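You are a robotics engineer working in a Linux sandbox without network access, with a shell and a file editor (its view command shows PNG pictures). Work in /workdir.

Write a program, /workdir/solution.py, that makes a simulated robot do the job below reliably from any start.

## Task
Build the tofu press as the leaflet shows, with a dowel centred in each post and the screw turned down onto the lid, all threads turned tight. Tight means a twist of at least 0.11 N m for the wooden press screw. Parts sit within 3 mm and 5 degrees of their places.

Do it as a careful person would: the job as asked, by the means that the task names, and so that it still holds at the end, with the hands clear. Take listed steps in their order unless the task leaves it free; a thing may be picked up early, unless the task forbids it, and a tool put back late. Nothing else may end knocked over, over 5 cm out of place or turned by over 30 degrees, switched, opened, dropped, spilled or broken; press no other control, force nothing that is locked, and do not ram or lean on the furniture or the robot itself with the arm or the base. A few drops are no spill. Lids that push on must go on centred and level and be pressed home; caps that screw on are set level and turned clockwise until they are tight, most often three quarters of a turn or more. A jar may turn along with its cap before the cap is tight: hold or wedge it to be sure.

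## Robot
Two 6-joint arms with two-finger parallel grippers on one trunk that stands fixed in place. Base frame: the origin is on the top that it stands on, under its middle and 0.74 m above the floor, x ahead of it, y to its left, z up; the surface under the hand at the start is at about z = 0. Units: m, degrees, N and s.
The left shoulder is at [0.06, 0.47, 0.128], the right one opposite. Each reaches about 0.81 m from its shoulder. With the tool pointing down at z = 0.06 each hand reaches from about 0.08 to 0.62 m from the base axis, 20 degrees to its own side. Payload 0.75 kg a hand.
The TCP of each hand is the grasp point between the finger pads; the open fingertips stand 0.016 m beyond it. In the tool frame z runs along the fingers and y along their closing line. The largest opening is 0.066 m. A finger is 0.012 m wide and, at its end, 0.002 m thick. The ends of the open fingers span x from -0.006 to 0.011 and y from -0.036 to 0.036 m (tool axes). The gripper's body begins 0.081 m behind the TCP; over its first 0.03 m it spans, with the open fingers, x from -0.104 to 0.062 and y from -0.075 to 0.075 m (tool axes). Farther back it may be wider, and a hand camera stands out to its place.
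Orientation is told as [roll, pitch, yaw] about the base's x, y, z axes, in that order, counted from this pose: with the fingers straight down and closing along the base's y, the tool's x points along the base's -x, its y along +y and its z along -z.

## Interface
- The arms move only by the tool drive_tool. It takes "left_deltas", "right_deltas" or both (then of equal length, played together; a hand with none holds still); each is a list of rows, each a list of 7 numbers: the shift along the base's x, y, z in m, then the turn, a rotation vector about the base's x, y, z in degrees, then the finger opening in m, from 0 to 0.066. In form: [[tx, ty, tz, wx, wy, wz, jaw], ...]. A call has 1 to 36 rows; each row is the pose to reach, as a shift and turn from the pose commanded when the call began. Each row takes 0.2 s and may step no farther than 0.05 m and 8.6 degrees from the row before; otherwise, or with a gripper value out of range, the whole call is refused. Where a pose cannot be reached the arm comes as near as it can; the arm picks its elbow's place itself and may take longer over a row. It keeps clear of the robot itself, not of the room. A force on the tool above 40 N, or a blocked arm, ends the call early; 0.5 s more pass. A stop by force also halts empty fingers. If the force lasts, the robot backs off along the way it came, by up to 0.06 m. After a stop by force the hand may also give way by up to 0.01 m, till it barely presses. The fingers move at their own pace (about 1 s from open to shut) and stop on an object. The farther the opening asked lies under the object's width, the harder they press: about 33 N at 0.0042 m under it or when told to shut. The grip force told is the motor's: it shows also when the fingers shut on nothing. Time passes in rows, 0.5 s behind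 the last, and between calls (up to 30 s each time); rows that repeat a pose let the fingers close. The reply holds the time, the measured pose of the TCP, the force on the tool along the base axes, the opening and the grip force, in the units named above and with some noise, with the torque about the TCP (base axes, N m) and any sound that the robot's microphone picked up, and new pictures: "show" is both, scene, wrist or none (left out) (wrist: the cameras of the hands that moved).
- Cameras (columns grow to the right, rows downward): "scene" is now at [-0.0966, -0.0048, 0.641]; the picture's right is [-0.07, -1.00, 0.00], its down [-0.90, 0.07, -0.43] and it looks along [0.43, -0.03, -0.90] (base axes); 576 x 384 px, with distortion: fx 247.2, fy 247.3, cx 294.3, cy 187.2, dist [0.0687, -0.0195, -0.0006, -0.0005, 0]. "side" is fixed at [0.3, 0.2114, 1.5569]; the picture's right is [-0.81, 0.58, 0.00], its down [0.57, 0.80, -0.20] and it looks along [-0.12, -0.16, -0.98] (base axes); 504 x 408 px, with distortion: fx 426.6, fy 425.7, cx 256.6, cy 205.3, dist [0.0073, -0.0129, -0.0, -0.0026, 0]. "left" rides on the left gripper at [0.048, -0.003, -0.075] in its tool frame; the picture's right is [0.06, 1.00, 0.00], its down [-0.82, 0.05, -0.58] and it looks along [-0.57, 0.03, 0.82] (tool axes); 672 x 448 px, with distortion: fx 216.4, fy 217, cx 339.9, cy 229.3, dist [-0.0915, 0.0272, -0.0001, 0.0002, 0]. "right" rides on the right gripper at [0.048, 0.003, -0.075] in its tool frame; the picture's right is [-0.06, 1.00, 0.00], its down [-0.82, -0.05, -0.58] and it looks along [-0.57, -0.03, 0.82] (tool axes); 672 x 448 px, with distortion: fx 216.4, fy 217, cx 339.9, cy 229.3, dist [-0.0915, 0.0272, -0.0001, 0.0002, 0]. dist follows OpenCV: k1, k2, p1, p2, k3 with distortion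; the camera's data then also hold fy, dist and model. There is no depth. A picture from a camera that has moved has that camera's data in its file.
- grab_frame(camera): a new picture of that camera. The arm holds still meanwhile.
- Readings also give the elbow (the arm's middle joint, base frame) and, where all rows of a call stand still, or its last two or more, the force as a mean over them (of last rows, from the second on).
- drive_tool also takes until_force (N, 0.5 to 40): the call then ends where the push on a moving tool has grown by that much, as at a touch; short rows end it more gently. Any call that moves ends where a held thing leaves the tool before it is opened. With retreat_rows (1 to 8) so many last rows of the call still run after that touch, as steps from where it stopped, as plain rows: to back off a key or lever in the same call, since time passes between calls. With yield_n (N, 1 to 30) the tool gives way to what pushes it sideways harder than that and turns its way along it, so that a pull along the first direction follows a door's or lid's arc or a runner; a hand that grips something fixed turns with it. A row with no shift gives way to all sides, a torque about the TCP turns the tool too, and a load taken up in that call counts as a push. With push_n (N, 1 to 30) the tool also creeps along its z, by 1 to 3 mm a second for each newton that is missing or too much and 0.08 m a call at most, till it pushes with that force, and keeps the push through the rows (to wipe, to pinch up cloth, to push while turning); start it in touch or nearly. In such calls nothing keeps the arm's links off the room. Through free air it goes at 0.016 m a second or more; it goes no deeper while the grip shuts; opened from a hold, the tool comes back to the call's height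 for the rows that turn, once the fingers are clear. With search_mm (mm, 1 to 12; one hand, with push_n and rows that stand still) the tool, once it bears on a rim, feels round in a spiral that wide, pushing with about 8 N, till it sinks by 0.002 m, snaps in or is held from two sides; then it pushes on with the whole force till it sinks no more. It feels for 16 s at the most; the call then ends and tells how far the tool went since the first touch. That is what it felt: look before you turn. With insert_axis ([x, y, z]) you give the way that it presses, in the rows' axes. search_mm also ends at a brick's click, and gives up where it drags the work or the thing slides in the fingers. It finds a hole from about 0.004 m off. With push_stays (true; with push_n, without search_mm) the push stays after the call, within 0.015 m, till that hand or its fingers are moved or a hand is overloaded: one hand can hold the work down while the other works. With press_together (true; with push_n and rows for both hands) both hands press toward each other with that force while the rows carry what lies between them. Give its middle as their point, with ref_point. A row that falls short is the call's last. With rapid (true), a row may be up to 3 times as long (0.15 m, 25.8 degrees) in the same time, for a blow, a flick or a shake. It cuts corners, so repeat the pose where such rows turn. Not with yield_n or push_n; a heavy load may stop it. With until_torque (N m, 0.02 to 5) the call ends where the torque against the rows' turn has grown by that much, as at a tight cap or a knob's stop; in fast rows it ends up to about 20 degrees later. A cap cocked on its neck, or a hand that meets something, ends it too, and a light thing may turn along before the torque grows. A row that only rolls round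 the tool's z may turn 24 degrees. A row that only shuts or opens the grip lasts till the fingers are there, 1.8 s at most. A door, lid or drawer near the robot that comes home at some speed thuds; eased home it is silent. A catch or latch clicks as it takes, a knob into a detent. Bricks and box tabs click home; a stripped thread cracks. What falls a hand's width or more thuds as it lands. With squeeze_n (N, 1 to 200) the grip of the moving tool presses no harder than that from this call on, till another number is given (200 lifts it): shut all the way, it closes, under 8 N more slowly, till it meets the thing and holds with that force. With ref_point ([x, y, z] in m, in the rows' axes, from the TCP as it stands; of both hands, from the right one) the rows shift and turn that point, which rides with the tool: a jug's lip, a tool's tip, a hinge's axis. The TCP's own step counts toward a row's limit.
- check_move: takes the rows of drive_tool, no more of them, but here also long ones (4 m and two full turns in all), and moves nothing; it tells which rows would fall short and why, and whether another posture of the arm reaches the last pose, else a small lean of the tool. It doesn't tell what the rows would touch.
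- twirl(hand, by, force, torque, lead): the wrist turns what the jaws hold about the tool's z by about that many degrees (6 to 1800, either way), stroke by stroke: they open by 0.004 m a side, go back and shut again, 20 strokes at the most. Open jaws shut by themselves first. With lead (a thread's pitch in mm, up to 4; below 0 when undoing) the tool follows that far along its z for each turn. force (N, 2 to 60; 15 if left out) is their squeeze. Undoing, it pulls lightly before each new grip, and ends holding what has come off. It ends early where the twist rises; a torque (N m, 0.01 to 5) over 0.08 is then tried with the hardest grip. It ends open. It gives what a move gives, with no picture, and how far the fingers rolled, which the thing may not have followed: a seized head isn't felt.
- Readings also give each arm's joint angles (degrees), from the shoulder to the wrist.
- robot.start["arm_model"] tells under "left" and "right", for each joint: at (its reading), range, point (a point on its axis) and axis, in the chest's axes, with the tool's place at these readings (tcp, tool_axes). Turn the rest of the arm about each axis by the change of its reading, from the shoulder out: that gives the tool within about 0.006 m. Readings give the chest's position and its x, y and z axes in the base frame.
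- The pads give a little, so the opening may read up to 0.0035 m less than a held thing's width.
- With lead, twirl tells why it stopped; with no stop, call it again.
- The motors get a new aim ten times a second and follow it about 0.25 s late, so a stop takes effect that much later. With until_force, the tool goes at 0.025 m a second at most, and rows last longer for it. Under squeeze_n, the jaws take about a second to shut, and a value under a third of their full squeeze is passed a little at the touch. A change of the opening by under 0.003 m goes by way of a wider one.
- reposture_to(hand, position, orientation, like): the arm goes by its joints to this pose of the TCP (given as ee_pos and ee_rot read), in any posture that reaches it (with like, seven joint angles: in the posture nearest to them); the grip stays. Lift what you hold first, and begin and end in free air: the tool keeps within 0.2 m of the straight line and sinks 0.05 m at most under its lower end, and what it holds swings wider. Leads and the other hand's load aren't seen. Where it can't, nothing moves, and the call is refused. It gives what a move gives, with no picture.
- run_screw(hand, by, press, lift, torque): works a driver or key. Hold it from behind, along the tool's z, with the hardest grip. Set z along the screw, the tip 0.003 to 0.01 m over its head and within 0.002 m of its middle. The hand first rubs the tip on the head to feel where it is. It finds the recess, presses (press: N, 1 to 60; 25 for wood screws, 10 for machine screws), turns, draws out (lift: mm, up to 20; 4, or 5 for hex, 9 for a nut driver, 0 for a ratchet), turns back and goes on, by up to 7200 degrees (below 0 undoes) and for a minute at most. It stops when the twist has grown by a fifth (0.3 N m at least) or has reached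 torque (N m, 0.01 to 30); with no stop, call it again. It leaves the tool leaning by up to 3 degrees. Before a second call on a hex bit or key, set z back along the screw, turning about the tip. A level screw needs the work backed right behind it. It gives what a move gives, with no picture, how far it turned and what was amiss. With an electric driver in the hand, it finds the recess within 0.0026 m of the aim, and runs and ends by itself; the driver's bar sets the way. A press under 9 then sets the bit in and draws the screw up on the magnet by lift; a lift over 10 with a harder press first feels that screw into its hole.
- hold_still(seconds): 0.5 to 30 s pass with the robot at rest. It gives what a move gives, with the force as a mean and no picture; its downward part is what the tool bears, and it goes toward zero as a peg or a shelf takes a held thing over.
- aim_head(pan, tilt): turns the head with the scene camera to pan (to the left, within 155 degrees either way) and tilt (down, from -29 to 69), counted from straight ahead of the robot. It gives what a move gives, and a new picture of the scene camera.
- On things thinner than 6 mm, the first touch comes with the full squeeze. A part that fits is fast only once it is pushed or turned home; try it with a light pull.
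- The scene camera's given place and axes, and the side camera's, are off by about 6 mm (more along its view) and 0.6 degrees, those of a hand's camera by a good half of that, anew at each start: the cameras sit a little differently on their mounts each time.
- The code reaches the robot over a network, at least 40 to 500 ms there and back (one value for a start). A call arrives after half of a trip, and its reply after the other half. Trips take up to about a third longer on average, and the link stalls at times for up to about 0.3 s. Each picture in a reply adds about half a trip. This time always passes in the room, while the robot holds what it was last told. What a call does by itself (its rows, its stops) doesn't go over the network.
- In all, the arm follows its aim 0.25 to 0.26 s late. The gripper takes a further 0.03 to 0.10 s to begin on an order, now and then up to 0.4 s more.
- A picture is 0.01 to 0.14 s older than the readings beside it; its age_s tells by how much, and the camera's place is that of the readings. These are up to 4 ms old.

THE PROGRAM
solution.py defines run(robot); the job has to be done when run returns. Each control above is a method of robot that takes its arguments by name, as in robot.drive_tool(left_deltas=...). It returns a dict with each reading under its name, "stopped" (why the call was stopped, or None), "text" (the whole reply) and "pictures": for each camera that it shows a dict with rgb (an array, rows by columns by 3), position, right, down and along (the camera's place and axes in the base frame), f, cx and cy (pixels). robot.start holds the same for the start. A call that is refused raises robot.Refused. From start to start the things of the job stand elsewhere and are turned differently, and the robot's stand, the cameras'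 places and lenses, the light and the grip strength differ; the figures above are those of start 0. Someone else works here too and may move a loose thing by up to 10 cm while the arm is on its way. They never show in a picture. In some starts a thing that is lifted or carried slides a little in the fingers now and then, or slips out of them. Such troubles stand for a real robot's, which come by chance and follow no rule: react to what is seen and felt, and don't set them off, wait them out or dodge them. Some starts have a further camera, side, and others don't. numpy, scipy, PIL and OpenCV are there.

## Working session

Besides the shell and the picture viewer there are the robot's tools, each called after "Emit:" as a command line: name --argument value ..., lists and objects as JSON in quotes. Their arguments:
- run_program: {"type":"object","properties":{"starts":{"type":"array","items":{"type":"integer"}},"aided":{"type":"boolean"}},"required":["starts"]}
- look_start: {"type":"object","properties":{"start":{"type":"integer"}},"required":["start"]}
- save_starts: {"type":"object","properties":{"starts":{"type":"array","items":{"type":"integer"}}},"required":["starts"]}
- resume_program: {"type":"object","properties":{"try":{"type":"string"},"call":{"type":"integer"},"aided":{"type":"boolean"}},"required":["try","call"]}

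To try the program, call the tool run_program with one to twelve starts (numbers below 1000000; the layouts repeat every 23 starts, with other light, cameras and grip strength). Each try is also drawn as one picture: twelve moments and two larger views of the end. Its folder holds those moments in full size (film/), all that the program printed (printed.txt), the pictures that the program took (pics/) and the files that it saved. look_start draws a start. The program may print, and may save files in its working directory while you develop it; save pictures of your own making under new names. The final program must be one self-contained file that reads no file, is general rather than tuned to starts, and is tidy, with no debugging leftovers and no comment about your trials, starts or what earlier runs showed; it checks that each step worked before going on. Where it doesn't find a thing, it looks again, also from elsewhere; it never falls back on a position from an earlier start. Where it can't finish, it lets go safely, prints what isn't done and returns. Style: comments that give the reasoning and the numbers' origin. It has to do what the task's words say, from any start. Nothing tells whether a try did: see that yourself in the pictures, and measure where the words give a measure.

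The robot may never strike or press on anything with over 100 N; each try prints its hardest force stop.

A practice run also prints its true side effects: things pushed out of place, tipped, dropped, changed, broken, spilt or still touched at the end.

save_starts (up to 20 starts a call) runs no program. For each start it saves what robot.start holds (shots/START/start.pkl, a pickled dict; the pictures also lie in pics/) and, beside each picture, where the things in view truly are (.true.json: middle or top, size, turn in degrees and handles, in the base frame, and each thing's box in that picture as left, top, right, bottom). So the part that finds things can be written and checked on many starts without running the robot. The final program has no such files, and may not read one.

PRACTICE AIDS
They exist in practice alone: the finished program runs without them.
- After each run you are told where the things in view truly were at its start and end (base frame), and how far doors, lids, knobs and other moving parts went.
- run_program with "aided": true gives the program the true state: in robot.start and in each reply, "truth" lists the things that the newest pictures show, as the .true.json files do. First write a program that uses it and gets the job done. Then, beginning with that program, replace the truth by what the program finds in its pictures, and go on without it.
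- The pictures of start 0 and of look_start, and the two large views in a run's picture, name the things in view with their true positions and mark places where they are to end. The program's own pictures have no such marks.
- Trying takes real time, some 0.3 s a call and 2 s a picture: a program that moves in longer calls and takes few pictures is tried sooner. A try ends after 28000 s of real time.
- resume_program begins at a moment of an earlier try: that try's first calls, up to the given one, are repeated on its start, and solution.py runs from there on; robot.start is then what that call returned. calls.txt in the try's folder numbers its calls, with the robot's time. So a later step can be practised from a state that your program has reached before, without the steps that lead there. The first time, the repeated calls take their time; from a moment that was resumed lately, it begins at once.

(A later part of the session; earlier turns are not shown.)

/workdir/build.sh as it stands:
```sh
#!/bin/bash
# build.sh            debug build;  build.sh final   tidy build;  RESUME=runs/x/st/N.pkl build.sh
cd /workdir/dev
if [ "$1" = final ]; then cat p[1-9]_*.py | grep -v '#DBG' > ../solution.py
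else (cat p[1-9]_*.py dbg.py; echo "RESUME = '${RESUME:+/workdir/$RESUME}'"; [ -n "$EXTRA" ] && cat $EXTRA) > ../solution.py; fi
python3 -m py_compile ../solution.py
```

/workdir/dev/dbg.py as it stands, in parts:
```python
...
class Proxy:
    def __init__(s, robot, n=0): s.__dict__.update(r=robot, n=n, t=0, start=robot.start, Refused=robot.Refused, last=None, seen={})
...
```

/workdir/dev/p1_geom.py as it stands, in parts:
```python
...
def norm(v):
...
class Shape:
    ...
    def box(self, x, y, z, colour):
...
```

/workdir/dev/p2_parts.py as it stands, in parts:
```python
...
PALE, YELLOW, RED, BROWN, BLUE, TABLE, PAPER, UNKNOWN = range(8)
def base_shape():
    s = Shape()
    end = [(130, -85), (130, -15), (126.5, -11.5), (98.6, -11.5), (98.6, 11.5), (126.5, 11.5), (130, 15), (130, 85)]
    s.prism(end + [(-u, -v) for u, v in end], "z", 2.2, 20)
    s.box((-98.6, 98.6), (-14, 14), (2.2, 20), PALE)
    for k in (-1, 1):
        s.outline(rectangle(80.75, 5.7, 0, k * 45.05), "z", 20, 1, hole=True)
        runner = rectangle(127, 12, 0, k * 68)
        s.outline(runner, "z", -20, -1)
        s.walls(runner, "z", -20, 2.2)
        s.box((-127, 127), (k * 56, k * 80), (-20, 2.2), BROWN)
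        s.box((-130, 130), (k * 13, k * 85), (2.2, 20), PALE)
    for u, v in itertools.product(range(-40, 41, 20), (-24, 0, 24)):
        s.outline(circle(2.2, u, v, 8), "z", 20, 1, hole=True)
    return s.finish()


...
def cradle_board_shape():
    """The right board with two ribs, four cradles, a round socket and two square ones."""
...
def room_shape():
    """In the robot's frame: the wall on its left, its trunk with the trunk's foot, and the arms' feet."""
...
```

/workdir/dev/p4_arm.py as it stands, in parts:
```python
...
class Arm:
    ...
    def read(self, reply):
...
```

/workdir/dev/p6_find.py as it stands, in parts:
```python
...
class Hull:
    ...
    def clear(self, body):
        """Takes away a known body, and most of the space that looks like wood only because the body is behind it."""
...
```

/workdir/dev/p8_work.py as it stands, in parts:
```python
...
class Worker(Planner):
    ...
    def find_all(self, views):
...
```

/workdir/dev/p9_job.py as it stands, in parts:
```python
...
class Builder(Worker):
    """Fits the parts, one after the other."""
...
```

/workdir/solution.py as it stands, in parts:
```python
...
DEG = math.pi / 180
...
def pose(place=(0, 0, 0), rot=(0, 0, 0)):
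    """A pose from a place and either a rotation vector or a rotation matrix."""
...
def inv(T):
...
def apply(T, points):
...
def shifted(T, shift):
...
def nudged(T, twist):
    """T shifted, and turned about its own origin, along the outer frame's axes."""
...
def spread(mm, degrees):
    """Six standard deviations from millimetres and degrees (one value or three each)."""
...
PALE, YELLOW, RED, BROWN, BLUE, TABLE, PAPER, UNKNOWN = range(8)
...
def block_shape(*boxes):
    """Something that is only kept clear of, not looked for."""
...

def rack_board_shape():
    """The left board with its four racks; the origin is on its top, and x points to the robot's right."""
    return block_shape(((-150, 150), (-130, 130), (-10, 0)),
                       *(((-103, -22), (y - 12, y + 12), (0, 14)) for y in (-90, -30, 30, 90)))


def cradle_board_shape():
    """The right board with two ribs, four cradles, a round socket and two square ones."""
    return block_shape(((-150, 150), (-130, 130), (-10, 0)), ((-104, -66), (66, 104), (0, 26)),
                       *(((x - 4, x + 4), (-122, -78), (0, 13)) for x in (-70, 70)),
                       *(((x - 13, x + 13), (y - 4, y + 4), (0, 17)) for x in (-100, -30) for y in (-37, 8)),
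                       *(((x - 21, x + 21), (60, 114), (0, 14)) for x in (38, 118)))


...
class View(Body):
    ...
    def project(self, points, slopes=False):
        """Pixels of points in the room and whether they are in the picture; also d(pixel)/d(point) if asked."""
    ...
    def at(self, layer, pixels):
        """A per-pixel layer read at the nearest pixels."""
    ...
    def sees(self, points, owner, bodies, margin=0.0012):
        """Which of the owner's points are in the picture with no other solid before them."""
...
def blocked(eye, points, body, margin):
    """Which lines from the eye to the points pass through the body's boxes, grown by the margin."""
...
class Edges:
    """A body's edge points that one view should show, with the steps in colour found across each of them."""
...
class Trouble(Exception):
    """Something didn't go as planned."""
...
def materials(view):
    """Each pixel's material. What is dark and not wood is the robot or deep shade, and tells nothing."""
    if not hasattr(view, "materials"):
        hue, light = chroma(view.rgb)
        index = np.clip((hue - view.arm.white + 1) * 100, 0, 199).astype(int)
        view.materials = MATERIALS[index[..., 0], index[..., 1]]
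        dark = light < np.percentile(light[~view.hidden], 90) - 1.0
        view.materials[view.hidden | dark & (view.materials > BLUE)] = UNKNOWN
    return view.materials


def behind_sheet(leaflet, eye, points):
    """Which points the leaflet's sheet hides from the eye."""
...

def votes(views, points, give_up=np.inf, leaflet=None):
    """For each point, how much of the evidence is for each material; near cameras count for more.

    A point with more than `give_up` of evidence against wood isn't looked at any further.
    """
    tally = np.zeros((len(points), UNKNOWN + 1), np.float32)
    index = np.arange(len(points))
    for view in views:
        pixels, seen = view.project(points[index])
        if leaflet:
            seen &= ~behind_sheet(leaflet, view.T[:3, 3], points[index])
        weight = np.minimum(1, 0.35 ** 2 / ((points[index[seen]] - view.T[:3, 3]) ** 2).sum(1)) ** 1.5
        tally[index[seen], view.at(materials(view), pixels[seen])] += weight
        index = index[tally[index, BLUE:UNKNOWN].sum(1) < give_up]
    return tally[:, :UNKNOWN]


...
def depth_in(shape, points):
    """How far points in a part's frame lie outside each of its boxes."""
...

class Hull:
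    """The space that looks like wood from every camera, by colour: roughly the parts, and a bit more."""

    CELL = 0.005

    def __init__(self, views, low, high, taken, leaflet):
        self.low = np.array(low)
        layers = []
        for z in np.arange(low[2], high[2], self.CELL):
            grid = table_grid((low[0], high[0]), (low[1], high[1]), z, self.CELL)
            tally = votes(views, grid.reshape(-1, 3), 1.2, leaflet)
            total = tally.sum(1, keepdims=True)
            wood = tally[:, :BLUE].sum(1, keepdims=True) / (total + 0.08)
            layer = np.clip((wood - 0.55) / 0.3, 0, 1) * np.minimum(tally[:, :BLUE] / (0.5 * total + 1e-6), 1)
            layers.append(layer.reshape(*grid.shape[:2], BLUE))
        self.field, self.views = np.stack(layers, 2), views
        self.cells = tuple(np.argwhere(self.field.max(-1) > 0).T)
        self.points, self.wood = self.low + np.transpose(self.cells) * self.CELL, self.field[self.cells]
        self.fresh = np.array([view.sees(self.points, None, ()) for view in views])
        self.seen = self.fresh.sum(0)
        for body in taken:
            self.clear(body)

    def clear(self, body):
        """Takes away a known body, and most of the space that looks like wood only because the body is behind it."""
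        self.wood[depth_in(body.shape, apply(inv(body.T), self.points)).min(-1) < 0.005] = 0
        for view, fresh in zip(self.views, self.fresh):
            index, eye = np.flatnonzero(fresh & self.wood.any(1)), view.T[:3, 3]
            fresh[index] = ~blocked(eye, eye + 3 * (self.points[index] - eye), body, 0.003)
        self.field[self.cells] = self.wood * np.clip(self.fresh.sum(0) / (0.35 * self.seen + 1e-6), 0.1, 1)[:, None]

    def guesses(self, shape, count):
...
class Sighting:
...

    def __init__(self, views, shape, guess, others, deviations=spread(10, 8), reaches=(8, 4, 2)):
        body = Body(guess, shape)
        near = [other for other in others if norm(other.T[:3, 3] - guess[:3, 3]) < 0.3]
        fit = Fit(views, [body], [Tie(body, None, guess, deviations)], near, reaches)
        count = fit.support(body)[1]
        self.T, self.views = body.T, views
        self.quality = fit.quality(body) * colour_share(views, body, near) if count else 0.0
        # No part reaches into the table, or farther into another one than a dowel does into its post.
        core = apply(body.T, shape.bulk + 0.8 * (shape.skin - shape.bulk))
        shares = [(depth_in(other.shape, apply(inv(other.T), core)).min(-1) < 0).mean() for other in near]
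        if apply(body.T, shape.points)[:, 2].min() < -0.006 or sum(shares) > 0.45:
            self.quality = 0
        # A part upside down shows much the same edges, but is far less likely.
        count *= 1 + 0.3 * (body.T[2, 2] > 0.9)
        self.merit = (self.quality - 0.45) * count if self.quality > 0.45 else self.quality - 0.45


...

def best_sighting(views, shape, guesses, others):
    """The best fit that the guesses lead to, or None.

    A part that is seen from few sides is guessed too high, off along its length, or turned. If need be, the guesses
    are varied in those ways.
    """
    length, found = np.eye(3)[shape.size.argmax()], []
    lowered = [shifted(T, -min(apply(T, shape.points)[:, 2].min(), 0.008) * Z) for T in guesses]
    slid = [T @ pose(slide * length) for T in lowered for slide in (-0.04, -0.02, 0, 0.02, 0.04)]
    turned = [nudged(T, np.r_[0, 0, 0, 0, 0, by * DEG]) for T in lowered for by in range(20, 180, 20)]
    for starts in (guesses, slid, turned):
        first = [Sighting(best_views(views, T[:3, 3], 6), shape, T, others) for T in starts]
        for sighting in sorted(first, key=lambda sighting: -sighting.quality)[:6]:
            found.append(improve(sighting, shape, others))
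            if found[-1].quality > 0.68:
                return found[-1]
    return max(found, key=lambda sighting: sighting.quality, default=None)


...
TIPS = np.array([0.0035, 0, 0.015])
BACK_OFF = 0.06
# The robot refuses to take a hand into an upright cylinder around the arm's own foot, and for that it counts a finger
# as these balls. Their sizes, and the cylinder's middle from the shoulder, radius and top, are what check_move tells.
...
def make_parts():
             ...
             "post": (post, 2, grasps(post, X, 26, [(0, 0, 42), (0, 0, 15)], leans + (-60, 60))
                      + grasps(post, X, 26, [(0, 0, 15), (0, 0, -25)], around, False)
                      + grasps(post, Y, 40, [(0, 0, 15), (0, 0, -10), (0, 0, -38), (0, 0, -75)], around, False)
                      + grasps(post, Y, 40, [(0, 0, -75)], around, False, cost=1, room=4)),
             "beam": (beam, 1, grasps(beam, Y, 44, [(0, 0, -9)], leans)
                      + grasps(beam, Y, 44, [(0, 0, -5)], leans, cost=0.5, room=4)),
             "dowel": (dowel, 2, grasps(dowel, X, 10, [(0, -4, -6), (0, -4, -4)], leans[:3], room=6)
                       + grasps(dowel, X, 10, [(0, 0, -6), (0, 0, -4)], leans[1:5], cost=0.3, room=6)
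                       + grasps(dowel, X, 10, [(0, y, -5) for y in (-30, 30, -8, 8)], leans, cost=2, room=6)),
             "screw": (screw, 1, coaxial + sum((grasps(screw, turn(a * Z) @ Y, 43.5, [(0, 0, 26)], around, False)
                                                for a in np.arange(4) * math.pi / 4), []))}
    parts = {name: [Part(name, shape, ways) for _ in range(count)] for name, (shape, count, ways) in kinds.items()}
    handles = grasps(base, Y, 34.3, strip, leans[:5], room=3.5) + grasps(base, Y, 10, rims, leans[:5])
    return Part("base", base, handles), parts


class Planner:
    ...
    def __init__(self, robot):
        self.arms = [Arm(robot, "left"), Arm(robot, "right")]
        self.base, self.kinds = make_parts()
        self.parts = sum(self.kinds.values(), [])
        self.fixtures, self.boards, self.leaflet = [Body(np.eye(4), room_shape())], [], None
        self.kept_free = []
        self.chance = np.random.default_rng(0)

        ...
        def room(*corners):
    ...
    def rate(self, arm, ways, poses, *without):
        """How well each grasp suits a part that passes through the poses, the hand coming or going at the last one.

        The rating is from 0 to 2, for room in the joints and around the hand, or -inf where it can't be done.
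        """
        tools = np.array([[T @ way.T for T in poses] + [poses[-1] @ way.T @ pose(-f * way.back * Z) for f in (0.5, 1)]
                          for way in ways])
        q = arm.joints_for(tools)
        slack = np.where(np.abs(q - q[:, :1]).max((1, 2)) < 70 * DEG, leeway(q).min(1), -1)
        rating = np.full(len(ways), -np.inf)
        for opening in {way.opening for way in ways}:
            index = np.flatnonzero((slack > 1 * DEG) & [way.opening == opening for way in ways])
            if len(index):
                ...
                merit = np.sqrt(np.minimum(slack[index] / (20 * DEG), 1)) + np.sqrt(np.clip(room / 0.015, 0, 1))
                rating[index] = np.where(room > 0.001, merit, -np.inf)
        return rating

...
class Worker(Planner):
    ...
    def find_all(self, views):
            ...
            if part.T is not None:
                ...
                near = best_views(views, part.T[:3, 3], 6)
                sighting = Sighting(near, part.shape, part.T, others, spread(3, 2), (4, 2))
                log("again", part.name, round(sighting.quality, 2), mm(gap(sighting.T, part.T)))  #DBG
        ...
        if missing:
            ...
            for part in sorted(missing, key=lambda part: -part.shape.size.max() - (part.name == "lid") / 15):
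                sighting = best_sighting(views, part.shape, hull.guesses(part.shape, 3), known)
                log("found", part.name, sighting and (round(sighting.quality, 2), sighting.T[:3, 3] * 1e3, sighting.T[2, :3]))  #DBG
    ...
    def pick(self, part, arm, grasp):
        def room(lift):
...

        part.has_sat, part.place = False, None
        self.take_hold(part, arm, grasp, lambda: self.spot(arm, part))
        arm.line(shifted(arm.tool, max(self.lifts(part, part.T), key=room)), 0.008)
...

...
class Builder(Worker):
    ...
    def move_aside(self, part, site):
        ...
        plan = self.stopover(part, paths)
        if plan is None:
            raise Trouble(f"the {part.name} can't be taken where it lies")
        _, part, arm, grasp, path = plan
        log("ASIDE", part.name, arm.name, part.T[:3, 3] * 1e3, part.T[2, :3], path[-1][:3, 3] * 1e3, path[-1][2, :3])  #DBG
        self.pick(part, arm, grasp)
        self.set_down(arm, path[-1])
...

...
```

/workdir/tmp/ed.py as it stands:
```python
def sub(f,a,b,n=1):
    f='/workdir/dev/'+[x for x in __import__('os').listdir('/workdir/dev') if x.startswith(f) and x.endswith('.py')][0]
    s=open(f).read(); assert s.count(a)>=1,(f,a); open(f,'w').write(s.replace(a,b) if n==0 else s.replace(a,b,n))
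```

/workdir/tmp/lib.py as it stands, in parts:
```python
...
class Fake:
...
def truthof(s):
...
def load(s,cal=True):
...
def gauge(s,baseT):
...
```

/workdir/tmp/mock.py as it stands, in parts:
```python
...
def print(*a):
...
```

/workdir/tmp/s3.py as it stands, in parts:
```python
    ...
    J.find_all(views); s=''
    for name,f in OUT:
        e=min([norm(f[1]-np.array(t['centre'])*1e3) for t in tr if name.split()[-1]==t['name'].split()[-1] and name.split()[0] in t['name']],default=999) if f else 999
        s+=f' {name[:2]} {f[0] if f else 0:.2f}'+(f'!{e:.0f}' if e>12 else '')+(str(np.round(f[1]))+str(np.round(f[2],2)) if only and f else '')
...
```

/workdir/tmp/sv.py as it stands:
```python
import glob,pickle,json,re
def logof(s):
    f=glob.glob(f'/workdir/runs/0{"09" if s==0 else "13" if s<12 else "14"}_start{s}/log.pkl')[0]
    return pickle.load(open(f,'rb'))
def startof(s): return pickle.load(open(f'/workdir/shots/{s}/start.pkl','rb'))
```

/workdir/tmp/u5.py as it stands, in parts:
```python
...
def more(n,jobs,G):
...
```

```bash
cd /workdir/tmp; cp ../solution.py old_030.py; cat > e1.py <<'E'
from ed import sub
sub('p6_','''        index = np.clip((hue - view.arm.white + 1) * 100, 0, 199).astype(int)
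''','''        hue -= view.arm.white
        # In glare the red is cut off first. Wood then still shows by the second number, which goes with the first.
        least = np.where(view.rgb[..., 0] > 244, np.minimum(0.8 * hue[..., 1], 0.12), -1)
        hue[..., 0] = np.maximum(hue[..., 0], least)
        index = np.clip((hue + 1) * 100, 0, 199).astype(int)
''')
sub('p6_','''def votes(views, points, give_up=np.inf, leaflet=None):
    """For each point, how much of the evidence is for each material; near cameras count for more.
''','''def ballot(view, points, leaflet):
    """The material that a picture shows at each point, and how much that counts: near cameras count for more."""
    pixels, seen = view.project(points)
    if leaflet:
        seen &= ~behind_sheet(leaflet, view.T[:3, 3], points)
    weight = np.minimum(1, 0.35 ** 2 / ((points - view.T[:3, 3]) ** 2).sum(1)) ** 1.5
    return view.at(materials(view), pixels), (weight * seen).astype(np.float32)


def votes(views, points, give_up=np.inf, leaflet=None):
    """For each point, how much of the evidence is for each material.
''')
sub('p6_','''        pixels, seen = view.project(points[index])
        if leaflet:
            seen &= ~behind_sheet(leaflet, view.T[:3, 3], points[index])
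        weight = np.minimum(1, 0.35 ** 2 / ((points[index[seen]] - view.T[:3, 3]) ** 2).sum(1)) ** 1.5
        tally[index[seen], view.at(materials(view), pixels[seen])] += weight
''','''        shown, weight = ballot(view, points[index], leaflet)
        tally[index, shown] += weight
''')
sub('p6_','''class Hull:
''','''def woods(tally):
    """From 0 to 1 for each kind of wood: how surely the votes put a point inside it."""
    total = tally[:, :UNKNOWN].sum(1, keepdims=True)
    share = tally[:, :BLUE].sum(1, keepdims=True) / (total + 0.08)
    return np.clip((share - 0.55) / 0.3, 0, 1) * np.minimum(tally[:, :BLUE] / (0.5 * total + 1e-6), 1)


class Hull:
''')
sub('p6_','''            tally = votes(views, grid.reshape(-1, 3), 1.2, leaflet)
            total = tally.sum(1, keepdims=True)
            wood = tally[:, :BLUE].sum(1, keepdims=True) / (total + 0.08)
            layer = np.clip((wood - 0.55) / 0.3, 0, 1) * np.minimum(tally[:, :BLUE] / (0.5 * total + 1e-6), 1)
            layers.append(layer.reshape(*grid.shape[:2], BLUE))
''','''            layers.append(woods(votes(views, grid.reshape(-1, 3), 1.2, leaflet)).reshape(*grid.shape[:2], BLUE))
''')
sub('p6_','''        self.points, self.wood = self.low + np.transpose(self.cells) * self.CELL, self.field[self.cells]
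        self.fresh = np.array([view.sees(self.points, None, ()) for view in views])
        self.seen = self.fresh.sum(0)
''','''        self.points = self.low + np.transpose(self.cells) * self.CELL
        self.ballots = [ballot(view, self.points, leaflet) for view in views]
''')
sub('p6_','''        """Takes away a known body, and most of the space that looks like wood only because the body is behind it."""
        self.wood[depth_in(body.shape, apply(inv(body.T), self.points)).min(-1) < 0.005] = 0
        for view, fresh in zip(self.views, self.fresh):
            index, eye = np.flatnonzero(fresh & self.wood.any(1)), view.T[:3, 3]
            fresh[index] = ~blocked(eye, eye + 3 * (self.points[index] - eye), body, 0.003)
        self.field[self.cells] = self.wood * np.clip(self.fresh.sum(0) / (0.35 * self.seen + 1e-6), 0.1, 1)[:, None]
''','''        """Takes away a known body, and the votes for its colours wherever it is in the line of sight."""
        free = depth_in(body.shape, apply(inv(body.T), self.points)).min(-1) > 0.005
        free &= self.field[self.cells].any(1)
        tally = np.zeros((len(self.points), UNKNOWN + 1), np.float32)
        for view, (shown, weight) in zip(self.views, self.ballots):
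            weight *= free
            index, eye = np.flatnonzero(np.isin(shown, body.shape.colours) & (weight > 0)), view.T[:3, 3]
            weight[index] *= ~blocked(eye, eye + 3 * (self.points[index] - eye), body, 0.003)
            tally[np.arange(len(tally)), shown] += weight
        self.field[self.cells] = woods(tally)
''')
sub('p6_','''    def __init__(self, views, shape, guess, others, deviations=spread(10, 8), reaches=(8, 4, 2)):
''','''    def __init__(self, views, shape, guess, others, deviations=spread(10, 8), reaches=(8, 4, 2), exposed=0.4):
''')
sub('p6_','''        # No part reaches into the table,''','''        # A few edges fit almost anywhere, so a part counts fully only if the others leave that share of it `exposed`.
        whole = sum(Edges(view, body, [body], 0).share.sum() for view in views)
        self.quality *= min(1, count / (exposed * whole + 1e-6))
        # No part reaches into the table,''')
sub('p8_','''others, spread(3, 2), (4, 2))''','''others, spread(3, 2), (4, 2), exposed=0)''')
sub('p6_','''def best_sighting(views, shape, guesses, others):
    """The best fit that the guesses lead to, or None.

    A part that is seen from few sides is guessed too high, off along its length, or turned. If need be, the guesses
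    are varied in those ways.
    """
    length, found = np.eye(3)[shape.size.argmax()], []
    lowered = [shifted(T, -min(apply(T, shape.points)[:, 2].min(), 0.008) * Z) for T in guesses]
    slid = [T @ pose(slide * length) for T in lowered for slide in (-0.04, -0.02, 0, 0.02, 0.04)]
    turned = [nudged(T, np.r_[0, 0, 0, 0, 0, by * DEG]) for T in lowered for by in range(20, 180, 20)]
    for starts in (guesses, slid, turned):
''','''def rounds(hull, shape):
    """Lists of guesses, the likeliest first. A part seen from few sides is guessed too high, slid or turned."""
    guesses, length = hull.guesses(shape, 3), np.eye(3)[shape.size.argmax()]
    yield guesses
    lowered = [shifted(T, -min(apply(T, shape.points)[:, 2].min(), 0.008) * Z) for T in guesses]
    yield [T @ pose(slide * length) for T in lowered for slide in (-0.04, -0.02, 0, 0.02, 0.04)]
    yield [nudged(T, np.r_[0, 0, 0, 0, 0, by * DEG]) for T in lowered for by in range(20, 180, 20)]
    yield hull.guesses(shape, 10)


def best_sighting(views, shape, hull, others):
    """The best fit of a part that the hull leads to, or None."""
    found = []
    for starts in rounds(hull, shape):
''')
sub('p8_','best_sighting(views, part.shape, hull.guesses(part.shape, 3), known)','best_sighting(views, part.shape, hull, known)')
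sub('p2_','''def rack_board_shape():
    """The left board with its four racks; the origin is on its top, and x points to the robot's right."""
    return block_shape(((-150, 150), (-130, 130), (-10, 0)),
''','''# A board's height is known as well as the table's, so it too counts for 3 mm less: else no finger gets round a dowel.
BOARD = (-150, 150), (-130, 130), (-10, -3)


def rack_board_shape():
    """The left board with its four racks; the origin is on its top, and x points to the robot's right."""
    return block_shape(BOARD,
''')
sub('p2_','''    return block_shape(BOARD,
                       *(((-103''','''    return block_shape(BOARD, *(((-103''')
sub('p2_','''    return block_shape(((-150, 150), (-130, 130), (-10, 0)), ((-104''','''    return block_shape(BOARD, ((-104''')
sub('p7_','''for y in (-30, 30, -8, 8)]''','''for y in (-30, 30, -8, 8, -19, 19)]''')
sub('p7_','''        self.kept_free = []
''','''        self.kept_free, self.least_room = [], LEAST_ROOM
''')
sub('p7_','''np.where(room > 0.001, merit''','''np.where(room > self.least_room, merit''')
sub('p7_','''BACK_OFF = 0.06
''','''BACK_OFF, LEAST_ROOM = 0.06, 0.001
''')
sub('p9_','''        if plan is None:
            raise Trouble(f"the {part.name} can't be taken where it lies")
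''','''        if plan is None:
            # The balls that stand for the hand are a few mm bigger than it is, so the next try may ask for less room.
            self.least_room = max(self.least_room - 0.002, -0.005)
            raise Trouble(f"the {part.name} can't be taken where it lies")
''')
sub('p8_','''        part.has_sat, part.place = False, None
''','''        part.has_sat, part.place, self.least_room = False, None, LEAST_ROOM
''')
E
python3 e1.py; cd ..; ./build.sh; cd tmp; grep -n 'def restore' -A14 ../dev/dbg.py; timeout 400 python3 s3.py 030_start104:46 029_start51:46 029_start55:46 2>&1 | tail | cut -c1-200
```

```text
54:def restore(file):
55-    job, tag, args = Un(open(file, 'rb')).load(); base, fresh = make_parts(); fresh['base'] = [base]; job.fixtures[0].shape = room_shape()
56-    for p in job.parts + [job.base]: p.shape, p.grasps, p.refits = fresh[p.name][0].shape, fresh[p.name][0].grasps, getattr(p, 'refits', 0)
57-    for a in job.arms:
58-        a.shyness = getattr(a, 'shyness', 0)
59-        w, a.width = a.width, a.width if a.held else OPEN; a.view = HandView(a, pickle.load(open('/workdir/shots/0/start.pkl', 'rb'))['pictures'][a.name]); a.width = w
60-    return job, tag, args
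61-def mark(job, tag, *args):
62-    log('MARK', tag); dump(job, f'st/{PX.n}.pkl', tag, args)
63-def traced(name):
64-    f = getattr(Worker, name)
65-    def g(self, *a, **k):
66-        if PX.r is not None: dump(self, f'st/{"i" if name == "inspect" else "m"}{PX.n}.pkl', name, a)
67-        return f(self, *a, **k)
68-    setattr(Worker, name, g)
030_start104:46  be 0.79!15 li 0.84!13 po 0.79!14 po 0.74!13 lo 0.77!13 lo 0.73!12 sh 0.73 sh 0.84 sc 0.85!15 do 0.90!13 do 0.90!13 cpu 26
029_start51:46  be 0.83 li 0.75 po 0.79 po 0.79 lo 0.80 lo 0.80 sh 0.81 sh 0.79 sc 0.75 do 0.88 do 0.85 cpu 82
029_start55:46  be 0.84 li 0.88 po 0.89 po 0.88 lo 0.83 lo 0.80 sh 0.86 sh 0.83 sc 0.79 do 0.90 do 0.89 cpu 24
```

```bash
cd /workdir/tmp; python3 - <<'E'
from ed import sub
sub('p2_','''        s.box((-127, 127), (k * 56, k * 80), (-20, 2.2), BROWN)
''','''        # The runners lie in the plate's shade.
        s.box((-127, 127), (k * 56, k * 80), (-20, 2.2), UNKNOWN)
''')
s=open('../dev/dbg.py').read().replace("job.fixtures[0].shape = room_shape()\n","job.fixtures[0].shape = room_shape()\n    job.least_room = LEAST_ROOM\n    for b in job.boards: b.shape = rack_board_shape() if b.T[1, 3] > 0 else cradle_board_shape()\n"); open('../dev/dbg.py','w').write(s)
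s=open('s3.py').read().replace("    for name,f in OUT:","    off=J.base.T[:3,3]*1e3-np.array([t['centre'] for t in tr if 'base' in t['name']][0])*1e3\n    for name,f in OUT:").replace("norm(f[1]-np","norm(f[1]-off-np"); open('s3.py','w').write(s)
E
cd ..; ./build.sh; cd tmp; ls ../runs | grep -E '^0(2[5-9]|30)' | tr '\n' ' '; A=$(ls ../runs | grep -E '^0(2[6-9]|30)' | awk 'NR%2==0{printf $1":46 "}'); B=$(ls ../runs | grep -E '^0(2[6-9]|30)' | awk 'NR%2==1{printf $1":46 "}'); (timeout 1500 python3 s3.py $A > s_a.txt 2>&1 &) ; timeout 1500 python3 s3.py $B > s_b.txt 2>&1; sleep 30; cat s_a.txt s_b.txt | sed 's/ 0\./ ./g' | tail -50 | cut -c1-150
```

```text
025_start23 025_start24 025_start25 025_start26 025_start33 025_start36 026_start26 027_start26 028_start27 028_start28 028_start29 028_start32 028_start38 028_start42 028_start45 028_start56 029_start27 029_start47 029_start48 029_start50 029_start51 029_start52 029_start55 029_start68 030_start100 030_start101 030_start102 030_start103 030_start104 030_start105 030_start106 030_start107 Traceback (most recent call last):
  File "/workdir/tmp/s3.py", line 7, in <module>
    run,n,*only=x.split(':'); OUT=[]; J,views,tr=survey_at(run,int(n)); t=time.time()
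                                                 ~~~~~~~~~^^^^^^^^^^^^
  File "/workdir/tmp/s2.py", line 4, in survey_at
    L=open(f'/workdir/runs/{run}/log.txt').read().splitlines(); S,R=picsof(run)
      ~~~~^^^^^^^^^^^^^^^^^^^^^^^^^^^^^^^^
FileNotFoundError: [Errno 2] No such file or directory: '/workdir/runs/027_start26/log.txt'
Traceback (most recent call last):
  File "/workdir/tmp/s3.py", line 7, in <module>
    run,n,*only=x.split(':'); OUT=[]; J,views,tr=survey_at(run,int(n)); t=time.time()
                                                 ~~~~~~~~~^^^^^^^^^^^^
  File "/workdir/tmp/s2.py", line 4, in survey_at
    L=open(f'/workdir/runs/{run}/log.txt').read().splitlines(); S,R=picsof(run)
      ~~~~^^^^^^^^^^^^^^^^^^^^^^^^^^^^^^^^
FileNotFoundError: [Errno 2] No such file or directory: '/workdir/runs/026_start26/log.txt'
```

```bash
cd /workdir/tmp; A=$(ls ../runs | grep -E '^0(2[589]|30)' | awk 'NR%2==0{printf $1":46 "}'); B=$(ls ../runs | grep -E '^0(2[589]|30)' | awk 'NR%2==1{printf $1":46 "}'); (for x in $A; do timeout 300 python3 s3.py $x 2>&1 | tail -1; done > s_a.txt &) ; (for x in $B; do timeout 300 python3 s3.py $x 2>&1 | tail -1; done > s_b.txt &); sleep 570; cat s_a.txt s_b.txt | sed 's/ 0\./ ./g' | tail -50 | cut -c1-130; cat w9.py | head -30 | cut -c1-200
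```

```text
025_start24:46  be .76 li .86 po .81 po .83 lo .80 lo .77 sh .85 sh .80 sc .75 do .88 do .86 cpu 34
025_start26:46  be .75 li .89 po .74 po .77 lo .78 lo .77 sh .71 sh .79 sc .85 do .87 do .86 cpu 86
025_start36:46  be .84 li .89 po .83 po .84 lo .80 lo .84 sh .83 sh .79 sc .80 do .87 do .85 cpu 47
028_start28:46  be .87 li .81 po .83 po .77 lo .84 lo .82 sh .81 sh .77 sc .78 do .91 do .91 cpu 88
028_start32:46  be .86 li .88 po .89 po .86 lo .79 lo .78 sh .85 sh .81 sc .79 do .90 do .89 cpu 26
028_start42:46  be .83 li .78 po .83 po .84 lo .83 lo .78 sh .75 sh .66 sc .77 do .91 do .89 cpu 134
028_start56:46  be .79 li .83 po .82 po .86 lo .79 lo .75 sh .69 sh .75 sc .85 do .90 do .88 cpu 36
029_start47:46  be .71 li .86 po .79 po .83 lo .82 lo .79 sh .85 sh .79 sc .76 do .90 do .86 cpu 34
029_start50:46  be .84 li .85 po .84 po .77 lo .80 lo .80 sh .74 sh .72 sc .71 do .88 do .88 cpu 35
025_start23:46  be .80 li .91 po .91 po .78 lo .88 lo .83 sh .84 sh .82 sc .76 do .90 do .89 cpu 33
025_start25:46  be .84 li .89 po .87 po .83 lo .83 lo .77 sh .86 sh .84 sc .77 do .91 do .90 cpu 105
025_start33:46  be .78 li .87 po .82 po .85 lo .81 lo .77 sh .73 sh .73 sc .78 do .90 do .87 cpu 35
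028_start27:46  be .89 li .91 po .85 po .84 lo .84 lo .80 sh .80 sh .79 sc .76 do .87 do .89 cpu 29
028_start29:46  be .74 li .87 po .75 po .86 lo .88 lo .82 sh .78 sh .73 sc .77 do .88 do .91 cpu 31
028_start38:46  be .76 li .91 po .85 po .76 lo .83 lo .81 sh .73 sh .86 sc .80 do .88 do .83 cpu 75
028_start45:46  be .79 li .90 po .91 po .82 lo .82 lo .81 sh .71 sh .79 sc .78 do .91 do .89 cpu 30
029_start27:46  be .88 li .91 po .85 po .84 lo .83 lo .80 sh .81 sh .79 sc .77 do .89 do .89 cpu 30
029_start48:46  be .79 li .87 po .82 po .81 lo .81 lo .74 sh .82 sh .78 sc .75 do .89 do .88 cpu 88
exec(open('/workdir/tmp/lib.py').read())
SH={k:f() for k,f in SHAPES.items()}
N={'press beam':1,'mould lid':1,'long mould side':2,'short mould side':2,'press post':2,'wooden press screw':1,'beam dowel':2}
for s in map(int,sys.argv[1:]):
    arms,V,bT=load(s); t=time.time(); G=gauge(s,bT); TR=truthof(s)
    B=find_boards(V); LB=find_leaflet(V); Lf=LB.T; o=[]
    for T in B:
        tr=min([x for x in TR if 'board' in x['name']],key=lambda x:norm(x['centre']-T[:3,3])); o+=[(((inv(G)@T)[:2,3]-tr['centre'][:2])*1e3).round(),round((yaw_of(T)/DEG-tr['yaw']+90)%180-90)]
    tr=[x for x in TR if 'leaflet' in x['name']]
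    if tr and Lf is not None: o+=['leaf',(((inv(G)@Lf@pose(X*.097))[:2,3]-tr[0]['centre'][:2])*1e3).round(),round(yaw_of(Lf)/DEG-tr[0]['yaw']-90)]
    print(s,*o[4:],'NOLEAF'*(Lf is None),end=' ')
    known=[Body(bT,SH['tofu press base'])]
    known.append(LB)
    ar=Shape(); ar.prism(rectangle(1,1),'z',0,1); ar.box((-200,70),(-70,70),(0,300),PAPER); ar.finish()
    H=Hull(V,(0,-0.64,0.002),(0.72,0.64,0.2),known+[Body(pose([.06,k*.47,0]),ar) for k in(-1,1)],LB); print(round(time.time()-t,1),end='')
    for name,n in N.items():
      for i in range(n):
        sh=SH[name]; S=best_sighting(V,sh,H.guesses(sh,3),known)
        if S is None: print(' MISSING',name,end=''); continue
        sc,T=S.quality,S.T
        tr=min([x for x in TR if x['name']==name],key=lambda x:norm(x['centre']-(inv(G)@T)[:3,3])); e=norm(tr['centre']-(inv(G)@T)[:3,3])*1e3; tilt=math.acos(np.clip(T[2,2],-1,1))/DEG
        if 'dowel' in name: tilt=abs(math.asin(T[2,1]))/DEG+10
        dy=(yaw_of(T)/DEG-tr['yaw']+90)%180-90 if name not in('beam dowel','wooden press screw') else 0
        bad=e>18 or abs(tilt-tr['tilt'])>4 or (abs(dy)>4 and tr['tilt']<20)
        print('',name.split()[0 if 'side' in name else -1]*(i==0),f"{sc:.2f}"+(f" BAD[e{e:.0f} tilt {tilt:.0f}/{tr['tilt']} dy {dy:.0f}]" if bad else ''),end='')
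        known.append(Body(T,sh)); H.clear(known[-1])
    print('  ',round(time.time()-t,1),flush=True); pickle.dump(dict(parts=[([k for k in SH if SH[k] is b.shape][0],b.T) for b in known if b is not known[1]],boards=B,leaf=Lf),open(f'tmp/det{s}.pkl','w
```

```bash
cd /workdir/tmp; sleep 200; (tail -n +10 s_a.txt; tail -n +10 s_b.txt) | sed 's/ 0\./ ./g' | tail -50 | cut -c1-130; head -c 1500 lib.py; pgrep -f s3.py | wc -l
```

```text
029_start52:46  be .75 li .82 po .78 po .82 lo .82 lo .75 sh .75 sh .74 sc .78 do .91 do .88 cpu 43
029_start68:46  be .81 li .88 po .88 po .80 lo .80 lo .79 sh .70 sh .81 sc .77 do .92 do .89 cpu 34
030_start101:46  be .84 li .90 po .89 po .89 lo .82 lo .81 sh .88 sh .86 sc .79 do .90 do .90 cpu 29
030_start103:46  be .78 li .91 po .85 po .85 lo .86 lo .84 sh .78 sh .73 sc .82 do .89 do .91 cpu 31
030_start105:46  be .84 li .88 po .84 po .72 lo .78 lo .76 sh .73 sh .76 sc .81 do .87 do .84 cpu 37
029_start51:46  be .83 li .75 po .80 po .79 lo .80 lo .80 sh .81 sh .79 sc .75 do .88 do .85 cpu 102
029_start55:46  be .84 li .88 po .89 po .88 lo .83 lo .80 sh .86 sh .83 sc .79 do .90 do .89 cpu 30
030_start100:46  be .92 li .87 po .87 po .89 lo .77 lo .75 sh .82 sh .88 sc .79 do .91 do .88 cpu 32
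030_start102:46  be .77 li .89 po .81 po .84 lo .78 lo .75 sh .71 sh .71 sc .83 do .89 do .86 cpu 32
030_start104:46  be .79 li .84 po .79 po .74 lo .77 lo .73 sh .73 sh .84 sc .85 do .90 do .90 cpu 30
import sys,pickle,glob,json,time,os
sys.path.insert(0,'/workdir/tmp')
from mont import *
from sv import *
for f in os.environ.get('PARTS','p1_geom p2_parts p3_fit p4_arm p5_see p6_find p7_plan p8_work p9_job').split():
    if os.path.exists(f'/workdir/dev/{f}.py'): exec(compile(open(f'/workdir/dev/{f}.py').read(),f,'exec'))
np.set_printoptions(precision=2,suppress=True,linewidth=200)
class Fake:
    def __init__(s,start): s.start=start
def draw(v,bodies,scale=2,crop=None,others=(),gain=None,mask=False):
    im=v.rgb[...,::-1]; im=cv2.convertScaleAbs(im,alpha=gain or 230/np.percentile(im,99))
    if mask: im[v.hidden,2]=np.minimum(im[v.hidden,2].astype(int)+70,255)
    im=cv2.resize(im,None,fx=scale,fy=scale,interpolation=cv2.INTER_CUBIC); allp=[]
    for b in bodies:
        e=Edges(v,b,list(bodies)+list(others),2)
        if not len(e.index): continue
        w=e.match(0.9)[1]/e.share; allp.append(e.pixels)
        for p,k in zip(e.pixels,w): cv2.circle(im,tuple(int(x) for x in ((p+0.5)*scale-0.5)*16),14,(0,255,0) if k>0.4 else (255,0,255),-1,cv2.LINE_AA,4)
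    if crop and allp:
        P=np.vstack(allp); lo=np.maximum(P.min(0)-crop,0)*scale; hi=(P.max(0)+crop)*scale
        im=im[int(lo[1]):int(hi[1]),int(lo[0]):int(hi[0])]
    return im
def truthof(s):
    out=[]
    for f in glob.glob(f'/workdir/shots/{s}/pics/*.true.json'):
        for t in json.load(open(f))['things']:
            if not any(t['name']==o['name'] and t['centre']==o['centre'] for o in out): out.append(t)
4
```

```bash
cd /workdir/tmp; cat > w10.py <<'E'
exec(open('/workdir/tmp/lib.py').read())
OUT=[]; RD=[0]
def log(*a):
    if a[0]=='found': OUT.append((a[1],a[2],RD[0]))
def mm(t): return ''
_r=rounds
def rounds(h,s):
    for RD[0],x in enumerate(_r(h,s)): yield x
for s in map(int,sys.argv[1:]):
    arms,V,bT=load(s); t=time.time(); G=gauge(s,bT); TR=truthof(s); OUT.clear()
    J=Builder(Fake(startof(s))); J.arms=arms; J.base.T=bT; J.find_all(V); o=''
    for name,f,r in OUT:
        e=min([norm(apply(inv(G),f[1]*1e-3)-t['centre'])*1e3 for t in TR if name.split()[-1]==t['name'].split()[-1] and name.split()[0] in t['name']],default=999) if f else 999
        o+=f' {name[:2]} {f[0] if f else 0:.2f}'+(f'!{e:.0f}' if e>15 else '')+'*'*r
    print(s,o,'cpu',round(time.time()-t),flush=True)
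E
sleep 45; (tail -n 1 s_a.txt; tail -n 1 s_b.txt) | sed 's/ 0\./ ./g'| cut -c1-130; (timeout 500 python3 w10.py 7 16 17 2 19 15 > s_a.txt 2>&1 &) ; timeout 500 python3 w10.py 18 20 21 3 5 > s_b.txt 2>&1; sleep 20;  cat s_a.txt s_b.txt | sed 's/ 0\./ ./g' | tail -14 | cut -c1-130
```

```text
030_start105:46  be .84 li .88 po .84 po .72 lo .78 lo .76 sh .73 sh .76 sc .81 do .87 do .84 cpu 37
030_start106:46  be .83 li .90 po .87 po .84 lo .77 lo .81 sh .77 sh .74 sc .74 do .88 do .89 cpu 36
7  be .81 li .85 po .81 po .85 lo .77 lo .78 sh .86 sh .83 sc .82 do .91 do .87 cpu 42
16  be .79 li .83 po .85 po .82 lo .82 lo .80 sh .76 sh .87 sc .84 do .91 do .88 cpu 33
17  be .80 li .87 po .85 po .83 lo .80 lo .80 sh .79 sh .80 sc .79 do .91 do .89 cpu 43
2  be .79 li .88 po .85 po .83 lo .79 lo .75 sh .80 sh .78 sc .78 do .91*** do .48!359*** cpu 107
19  be .81 li .84 po .78 po .81 lo .77 lo .69 sh .70 sh .70 sc .73 do .89 do .87 cpu 63

18  be .83 li .91** po .85 po .82 lo .77 lo .77 sh .78 sh .80 sc .76 do .89*** do .87*** cpu 138
20  be .80 li .90 po .84 po .88 lo .89 lo .88 sh .84 sh .82 sc .80 do .85 do .83 cpu 35
21  be .86 li .87 po .84 po .83 lo .82 lo .79 sh .76 sh .84 sc .81 do .87 do .84 cpu 30
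3  be .74 li .88 po .75 po .86 lo .82 lo .80 sh .75 sh .74 sc .89 do .87 do .88 cpu 45
5  be .90 li .83 po .83 po .82 lo .80 lo .79 sh .80 sh .81 sc .79 do .91 do .87 cpu 33
```

```bash
cd /workdir/tmp; cat > w11.py <<'E'
exec(open('/workdir/tmp/w10.py').read().split('for s in map')[0])
ims=[]
class Stop(Exception): pass
_b=best_sighting
def best_sighting(V,shape,hull,known):
    if shape.ROUND==0.002:
        f=hull.field.max(2)[::-1,::-1]; im=np.stack([f[...,3],f[...,0]+f[...,1]*.5,f[...,2]],-1).clip(0,1); ims.append(cv2.resize((im*255).astype(np.uint8),None,fx=2,fy=2,interpolation=0))
        print([(T[:3,3]*1e3).round().tolist() for T in hull.guesses(shape,5)]); raise Stop
    return _b(V,shape,hull,known)
for s in map(int,sys.argv[1:]):
    arms,V,bT=load(s); J=Builder(Fake(startof(s))); J.arms=arms; J.base.T=bT
    try: J.find_all(V)
    except Stop: print([(p.name[:2],(p.T[:3,3]*1e3).round().tolist()) for p in J.parts+[J.base] if p.T is not None and p.name[:2] in('be','ba','sh','li')])
cv2.imwrite('a.png',np.hstack(ims))
E
timeout 500 python3 w11.py 2 18 2>&1 | tail | cut -c1-300
```

```text
[[200.0, -50.0, 53.0], [193.0, -21.0, 54.0], [203.0, -85.0, 45.0], [159.0, 21.0, 33.0], [202.0, -153.0, 35.0]]
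[('sh', [288.0, 466.0, 37.0]), ('sh', [228.0, 454.0, 36.0]), ('li', [98.0, 149.0, 38.0]), ('be', [195.0, -70.0, 21.0]), ('ba', [389.0, 20.0, 20.0])]
[[98.0, -340.0, 34.0], [194.0, -330.0, 43.0], [150.0, -337.0, 41.0], [357.0, -297.0, 24.0], [357.0, -227.0, 24.0]]
[('sh', [224.0, 458.0, 35.0]), ('sh', [285.0, 461.0, 36.0]), ('li', [156.0, 307.0, 42.0]), ('be', [184.0, -344.0, 22.0]), ('ba', [306.0, 45.0, 20.0])]
```

View /workdir/tmp/a.png

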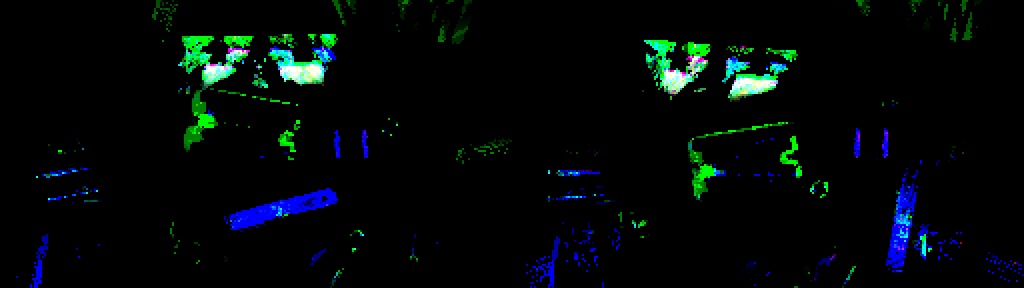

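```bash
cd /workdir/tmp; python3 - <<'E'
from ed import sub
sub('p6_','''class Hull:
''','''# The woods that a known body of each colour may look like: shade browns the red, and the leaflet has pictures of all.
LOOKS = {PALE: {PALE}, YELLOW: {YELLOW, PALE}, RED: {RED, BROWN}, BROWN: {RED, BROWN},
         BLUE: set(range(BLUE)), PAPER: set(range(BLUE)), UNKNOWN: set()}


class Hull:
''')
sub('p6_','''        """Takes away a known body, and the votes for its colours wherever it is in the line of sight."""
''','''        """Takes away a known body, and the votes for wood that it accounts for where it is in the line of sight."""
        looks = list(set.union(*(LOOKS[colour] for colour in body.shape.colours)))
''')
sub('p6_','np.isin(shown, body.shape.colours) & (weight > 0)','np.isin(shown, looks) & (weight > 0)')
E
cd ..; ./build.sh; cd tmp; timeout 500 python3 w11.py 2 18 2>&1 | tail | cut -c1-200; (timeout 400 python3 w10.py 2 7 16 17 19 15 0 1 4 6 8 > s_a.txt 2>&1 &) ; timeout 400 python3 w10.py 18 20 21 3 5 9 10 11 12 13 14 22 > s_b.txt 2>&1; sleep 20;  cat s_a.txt s_b.txt | sed 's/ 0\./ ./g' | tail -24 | cut -c1-130
```

```text
[[356.0, -206.0, 23.0], [357.0, -275.0, 22.0], [368.0, -274.0, 21.0], [373.0, -205.0, 23.0]]
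[('sh', [288.0, 466.0, 37.0]), ('sh', [228.0, 454.0, 36.0]), ('li', [98.0, 149.0, 38.0]), ('be', [195.0, -70.0, 21.0]), ('ba', [389.0, 20.0, 20.0])]
[[358.0, -297.0, 23.0], [358.0, -227.0, 24.0], [382.0, -226.0, 23.0], [395.0, -295.0, 24.0], [309.0, 131.0, 10.0]]
[('sh', [224.0, 458.0, 35.0]), ('sh', [285.0, 461.0, 36.0]), ('li', [155.0, 307.0, 42.0]), ('be', [184.0, -344.0, 22.0]), ('ba', [306.0, 45.0, 20.0])]
2  be .79 li .88 po .85 po .83 lo .79 lo .75 sh .80 sh .78 sc .78 do .91 do .90 cpu 29
7  be .81 li .85 po .81 po .85 lo .78 lo .78 sh .86 sh .83 sc .81 do .91 do .87 cpu 27
16  be .79 li .83 po .85 po .82 lo .81 lo .79 sh .77 sh .87 sc .84 do .91 do .88 cpu 27
17  be .81 li .87 po .85 po .83 lo .79 lo .81 sh .79 sh .80 sc .80 do .91 do .89 cpu 32
19  be .81 li .84 po .78 po .81 lo .76 lo .68 sh .69 sh .70*** sc .74 do .89 do .87 cpu 118
15  be .77 li .89 po .85 po .77 lo .79 lo .79 sh .81 sh .79 sc .75 do .85 do .80 cpu 47
0  be .77 li .86 po .80 po .83 lo .83 lo .76 sh .77 sh .76 sc .70 do .87 do .85 cpu 35
1  be .76 li .89 po .82 po .82 lo .81 lo .80 sh .85 sh .79 sc .82 do .87 do .87 cpu 34
4  be .85 li .90 po .82 po .81 lo .81 lo .80 sh .85 sh .79 sc .72 do .89 do .87 cpu 31
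18  be .83 li .91 po .85 po .82 lo .77 lo .77 sh .78 sh .80 sc .76 do .89 do .87 cpu 32
20  be .80 li .90 po .84 po .88 lo .89 lo .89 sh .84 sh .82 sc .80 do .85 do .82 cpu 27
21  be .86 li .87 po .84 po .83 lo .82 lo .79 sh .76 sh .83 sc .81 do .86 do .84 cpu 26
3  be .74 li .88 po .75 po .86 lo .82 lo .80 sh .74 sh .74 sc .89 do .88 do .87 cpu 43
5  be .90 li .82 po .83 po .82 lo .80 lo .78 sh .81 sh .79 sc .79 do .91 do .88 cpu 32
9  be .83 li .86 po .83 po .87 lo .82 lo .82 sh .81 sh .78 sc .78 do .90 do .91 cpu 32
10  be .77 li .84 po .71 po .82 lo .74 lo .70 sh .68 sh .60*** sc .79 do .89 do .86 cpu 126
11  be .83 li .88 po .81 po .78 lo .75 lo .78 sh .84 sh .72 sc .77 do .91 do .87 cpu 35
12  be .86 li .89 po .78 po .77 lo .78 lo .72 sh .82 sh .75 sc .73 do .90 do .89 cpu 30
```

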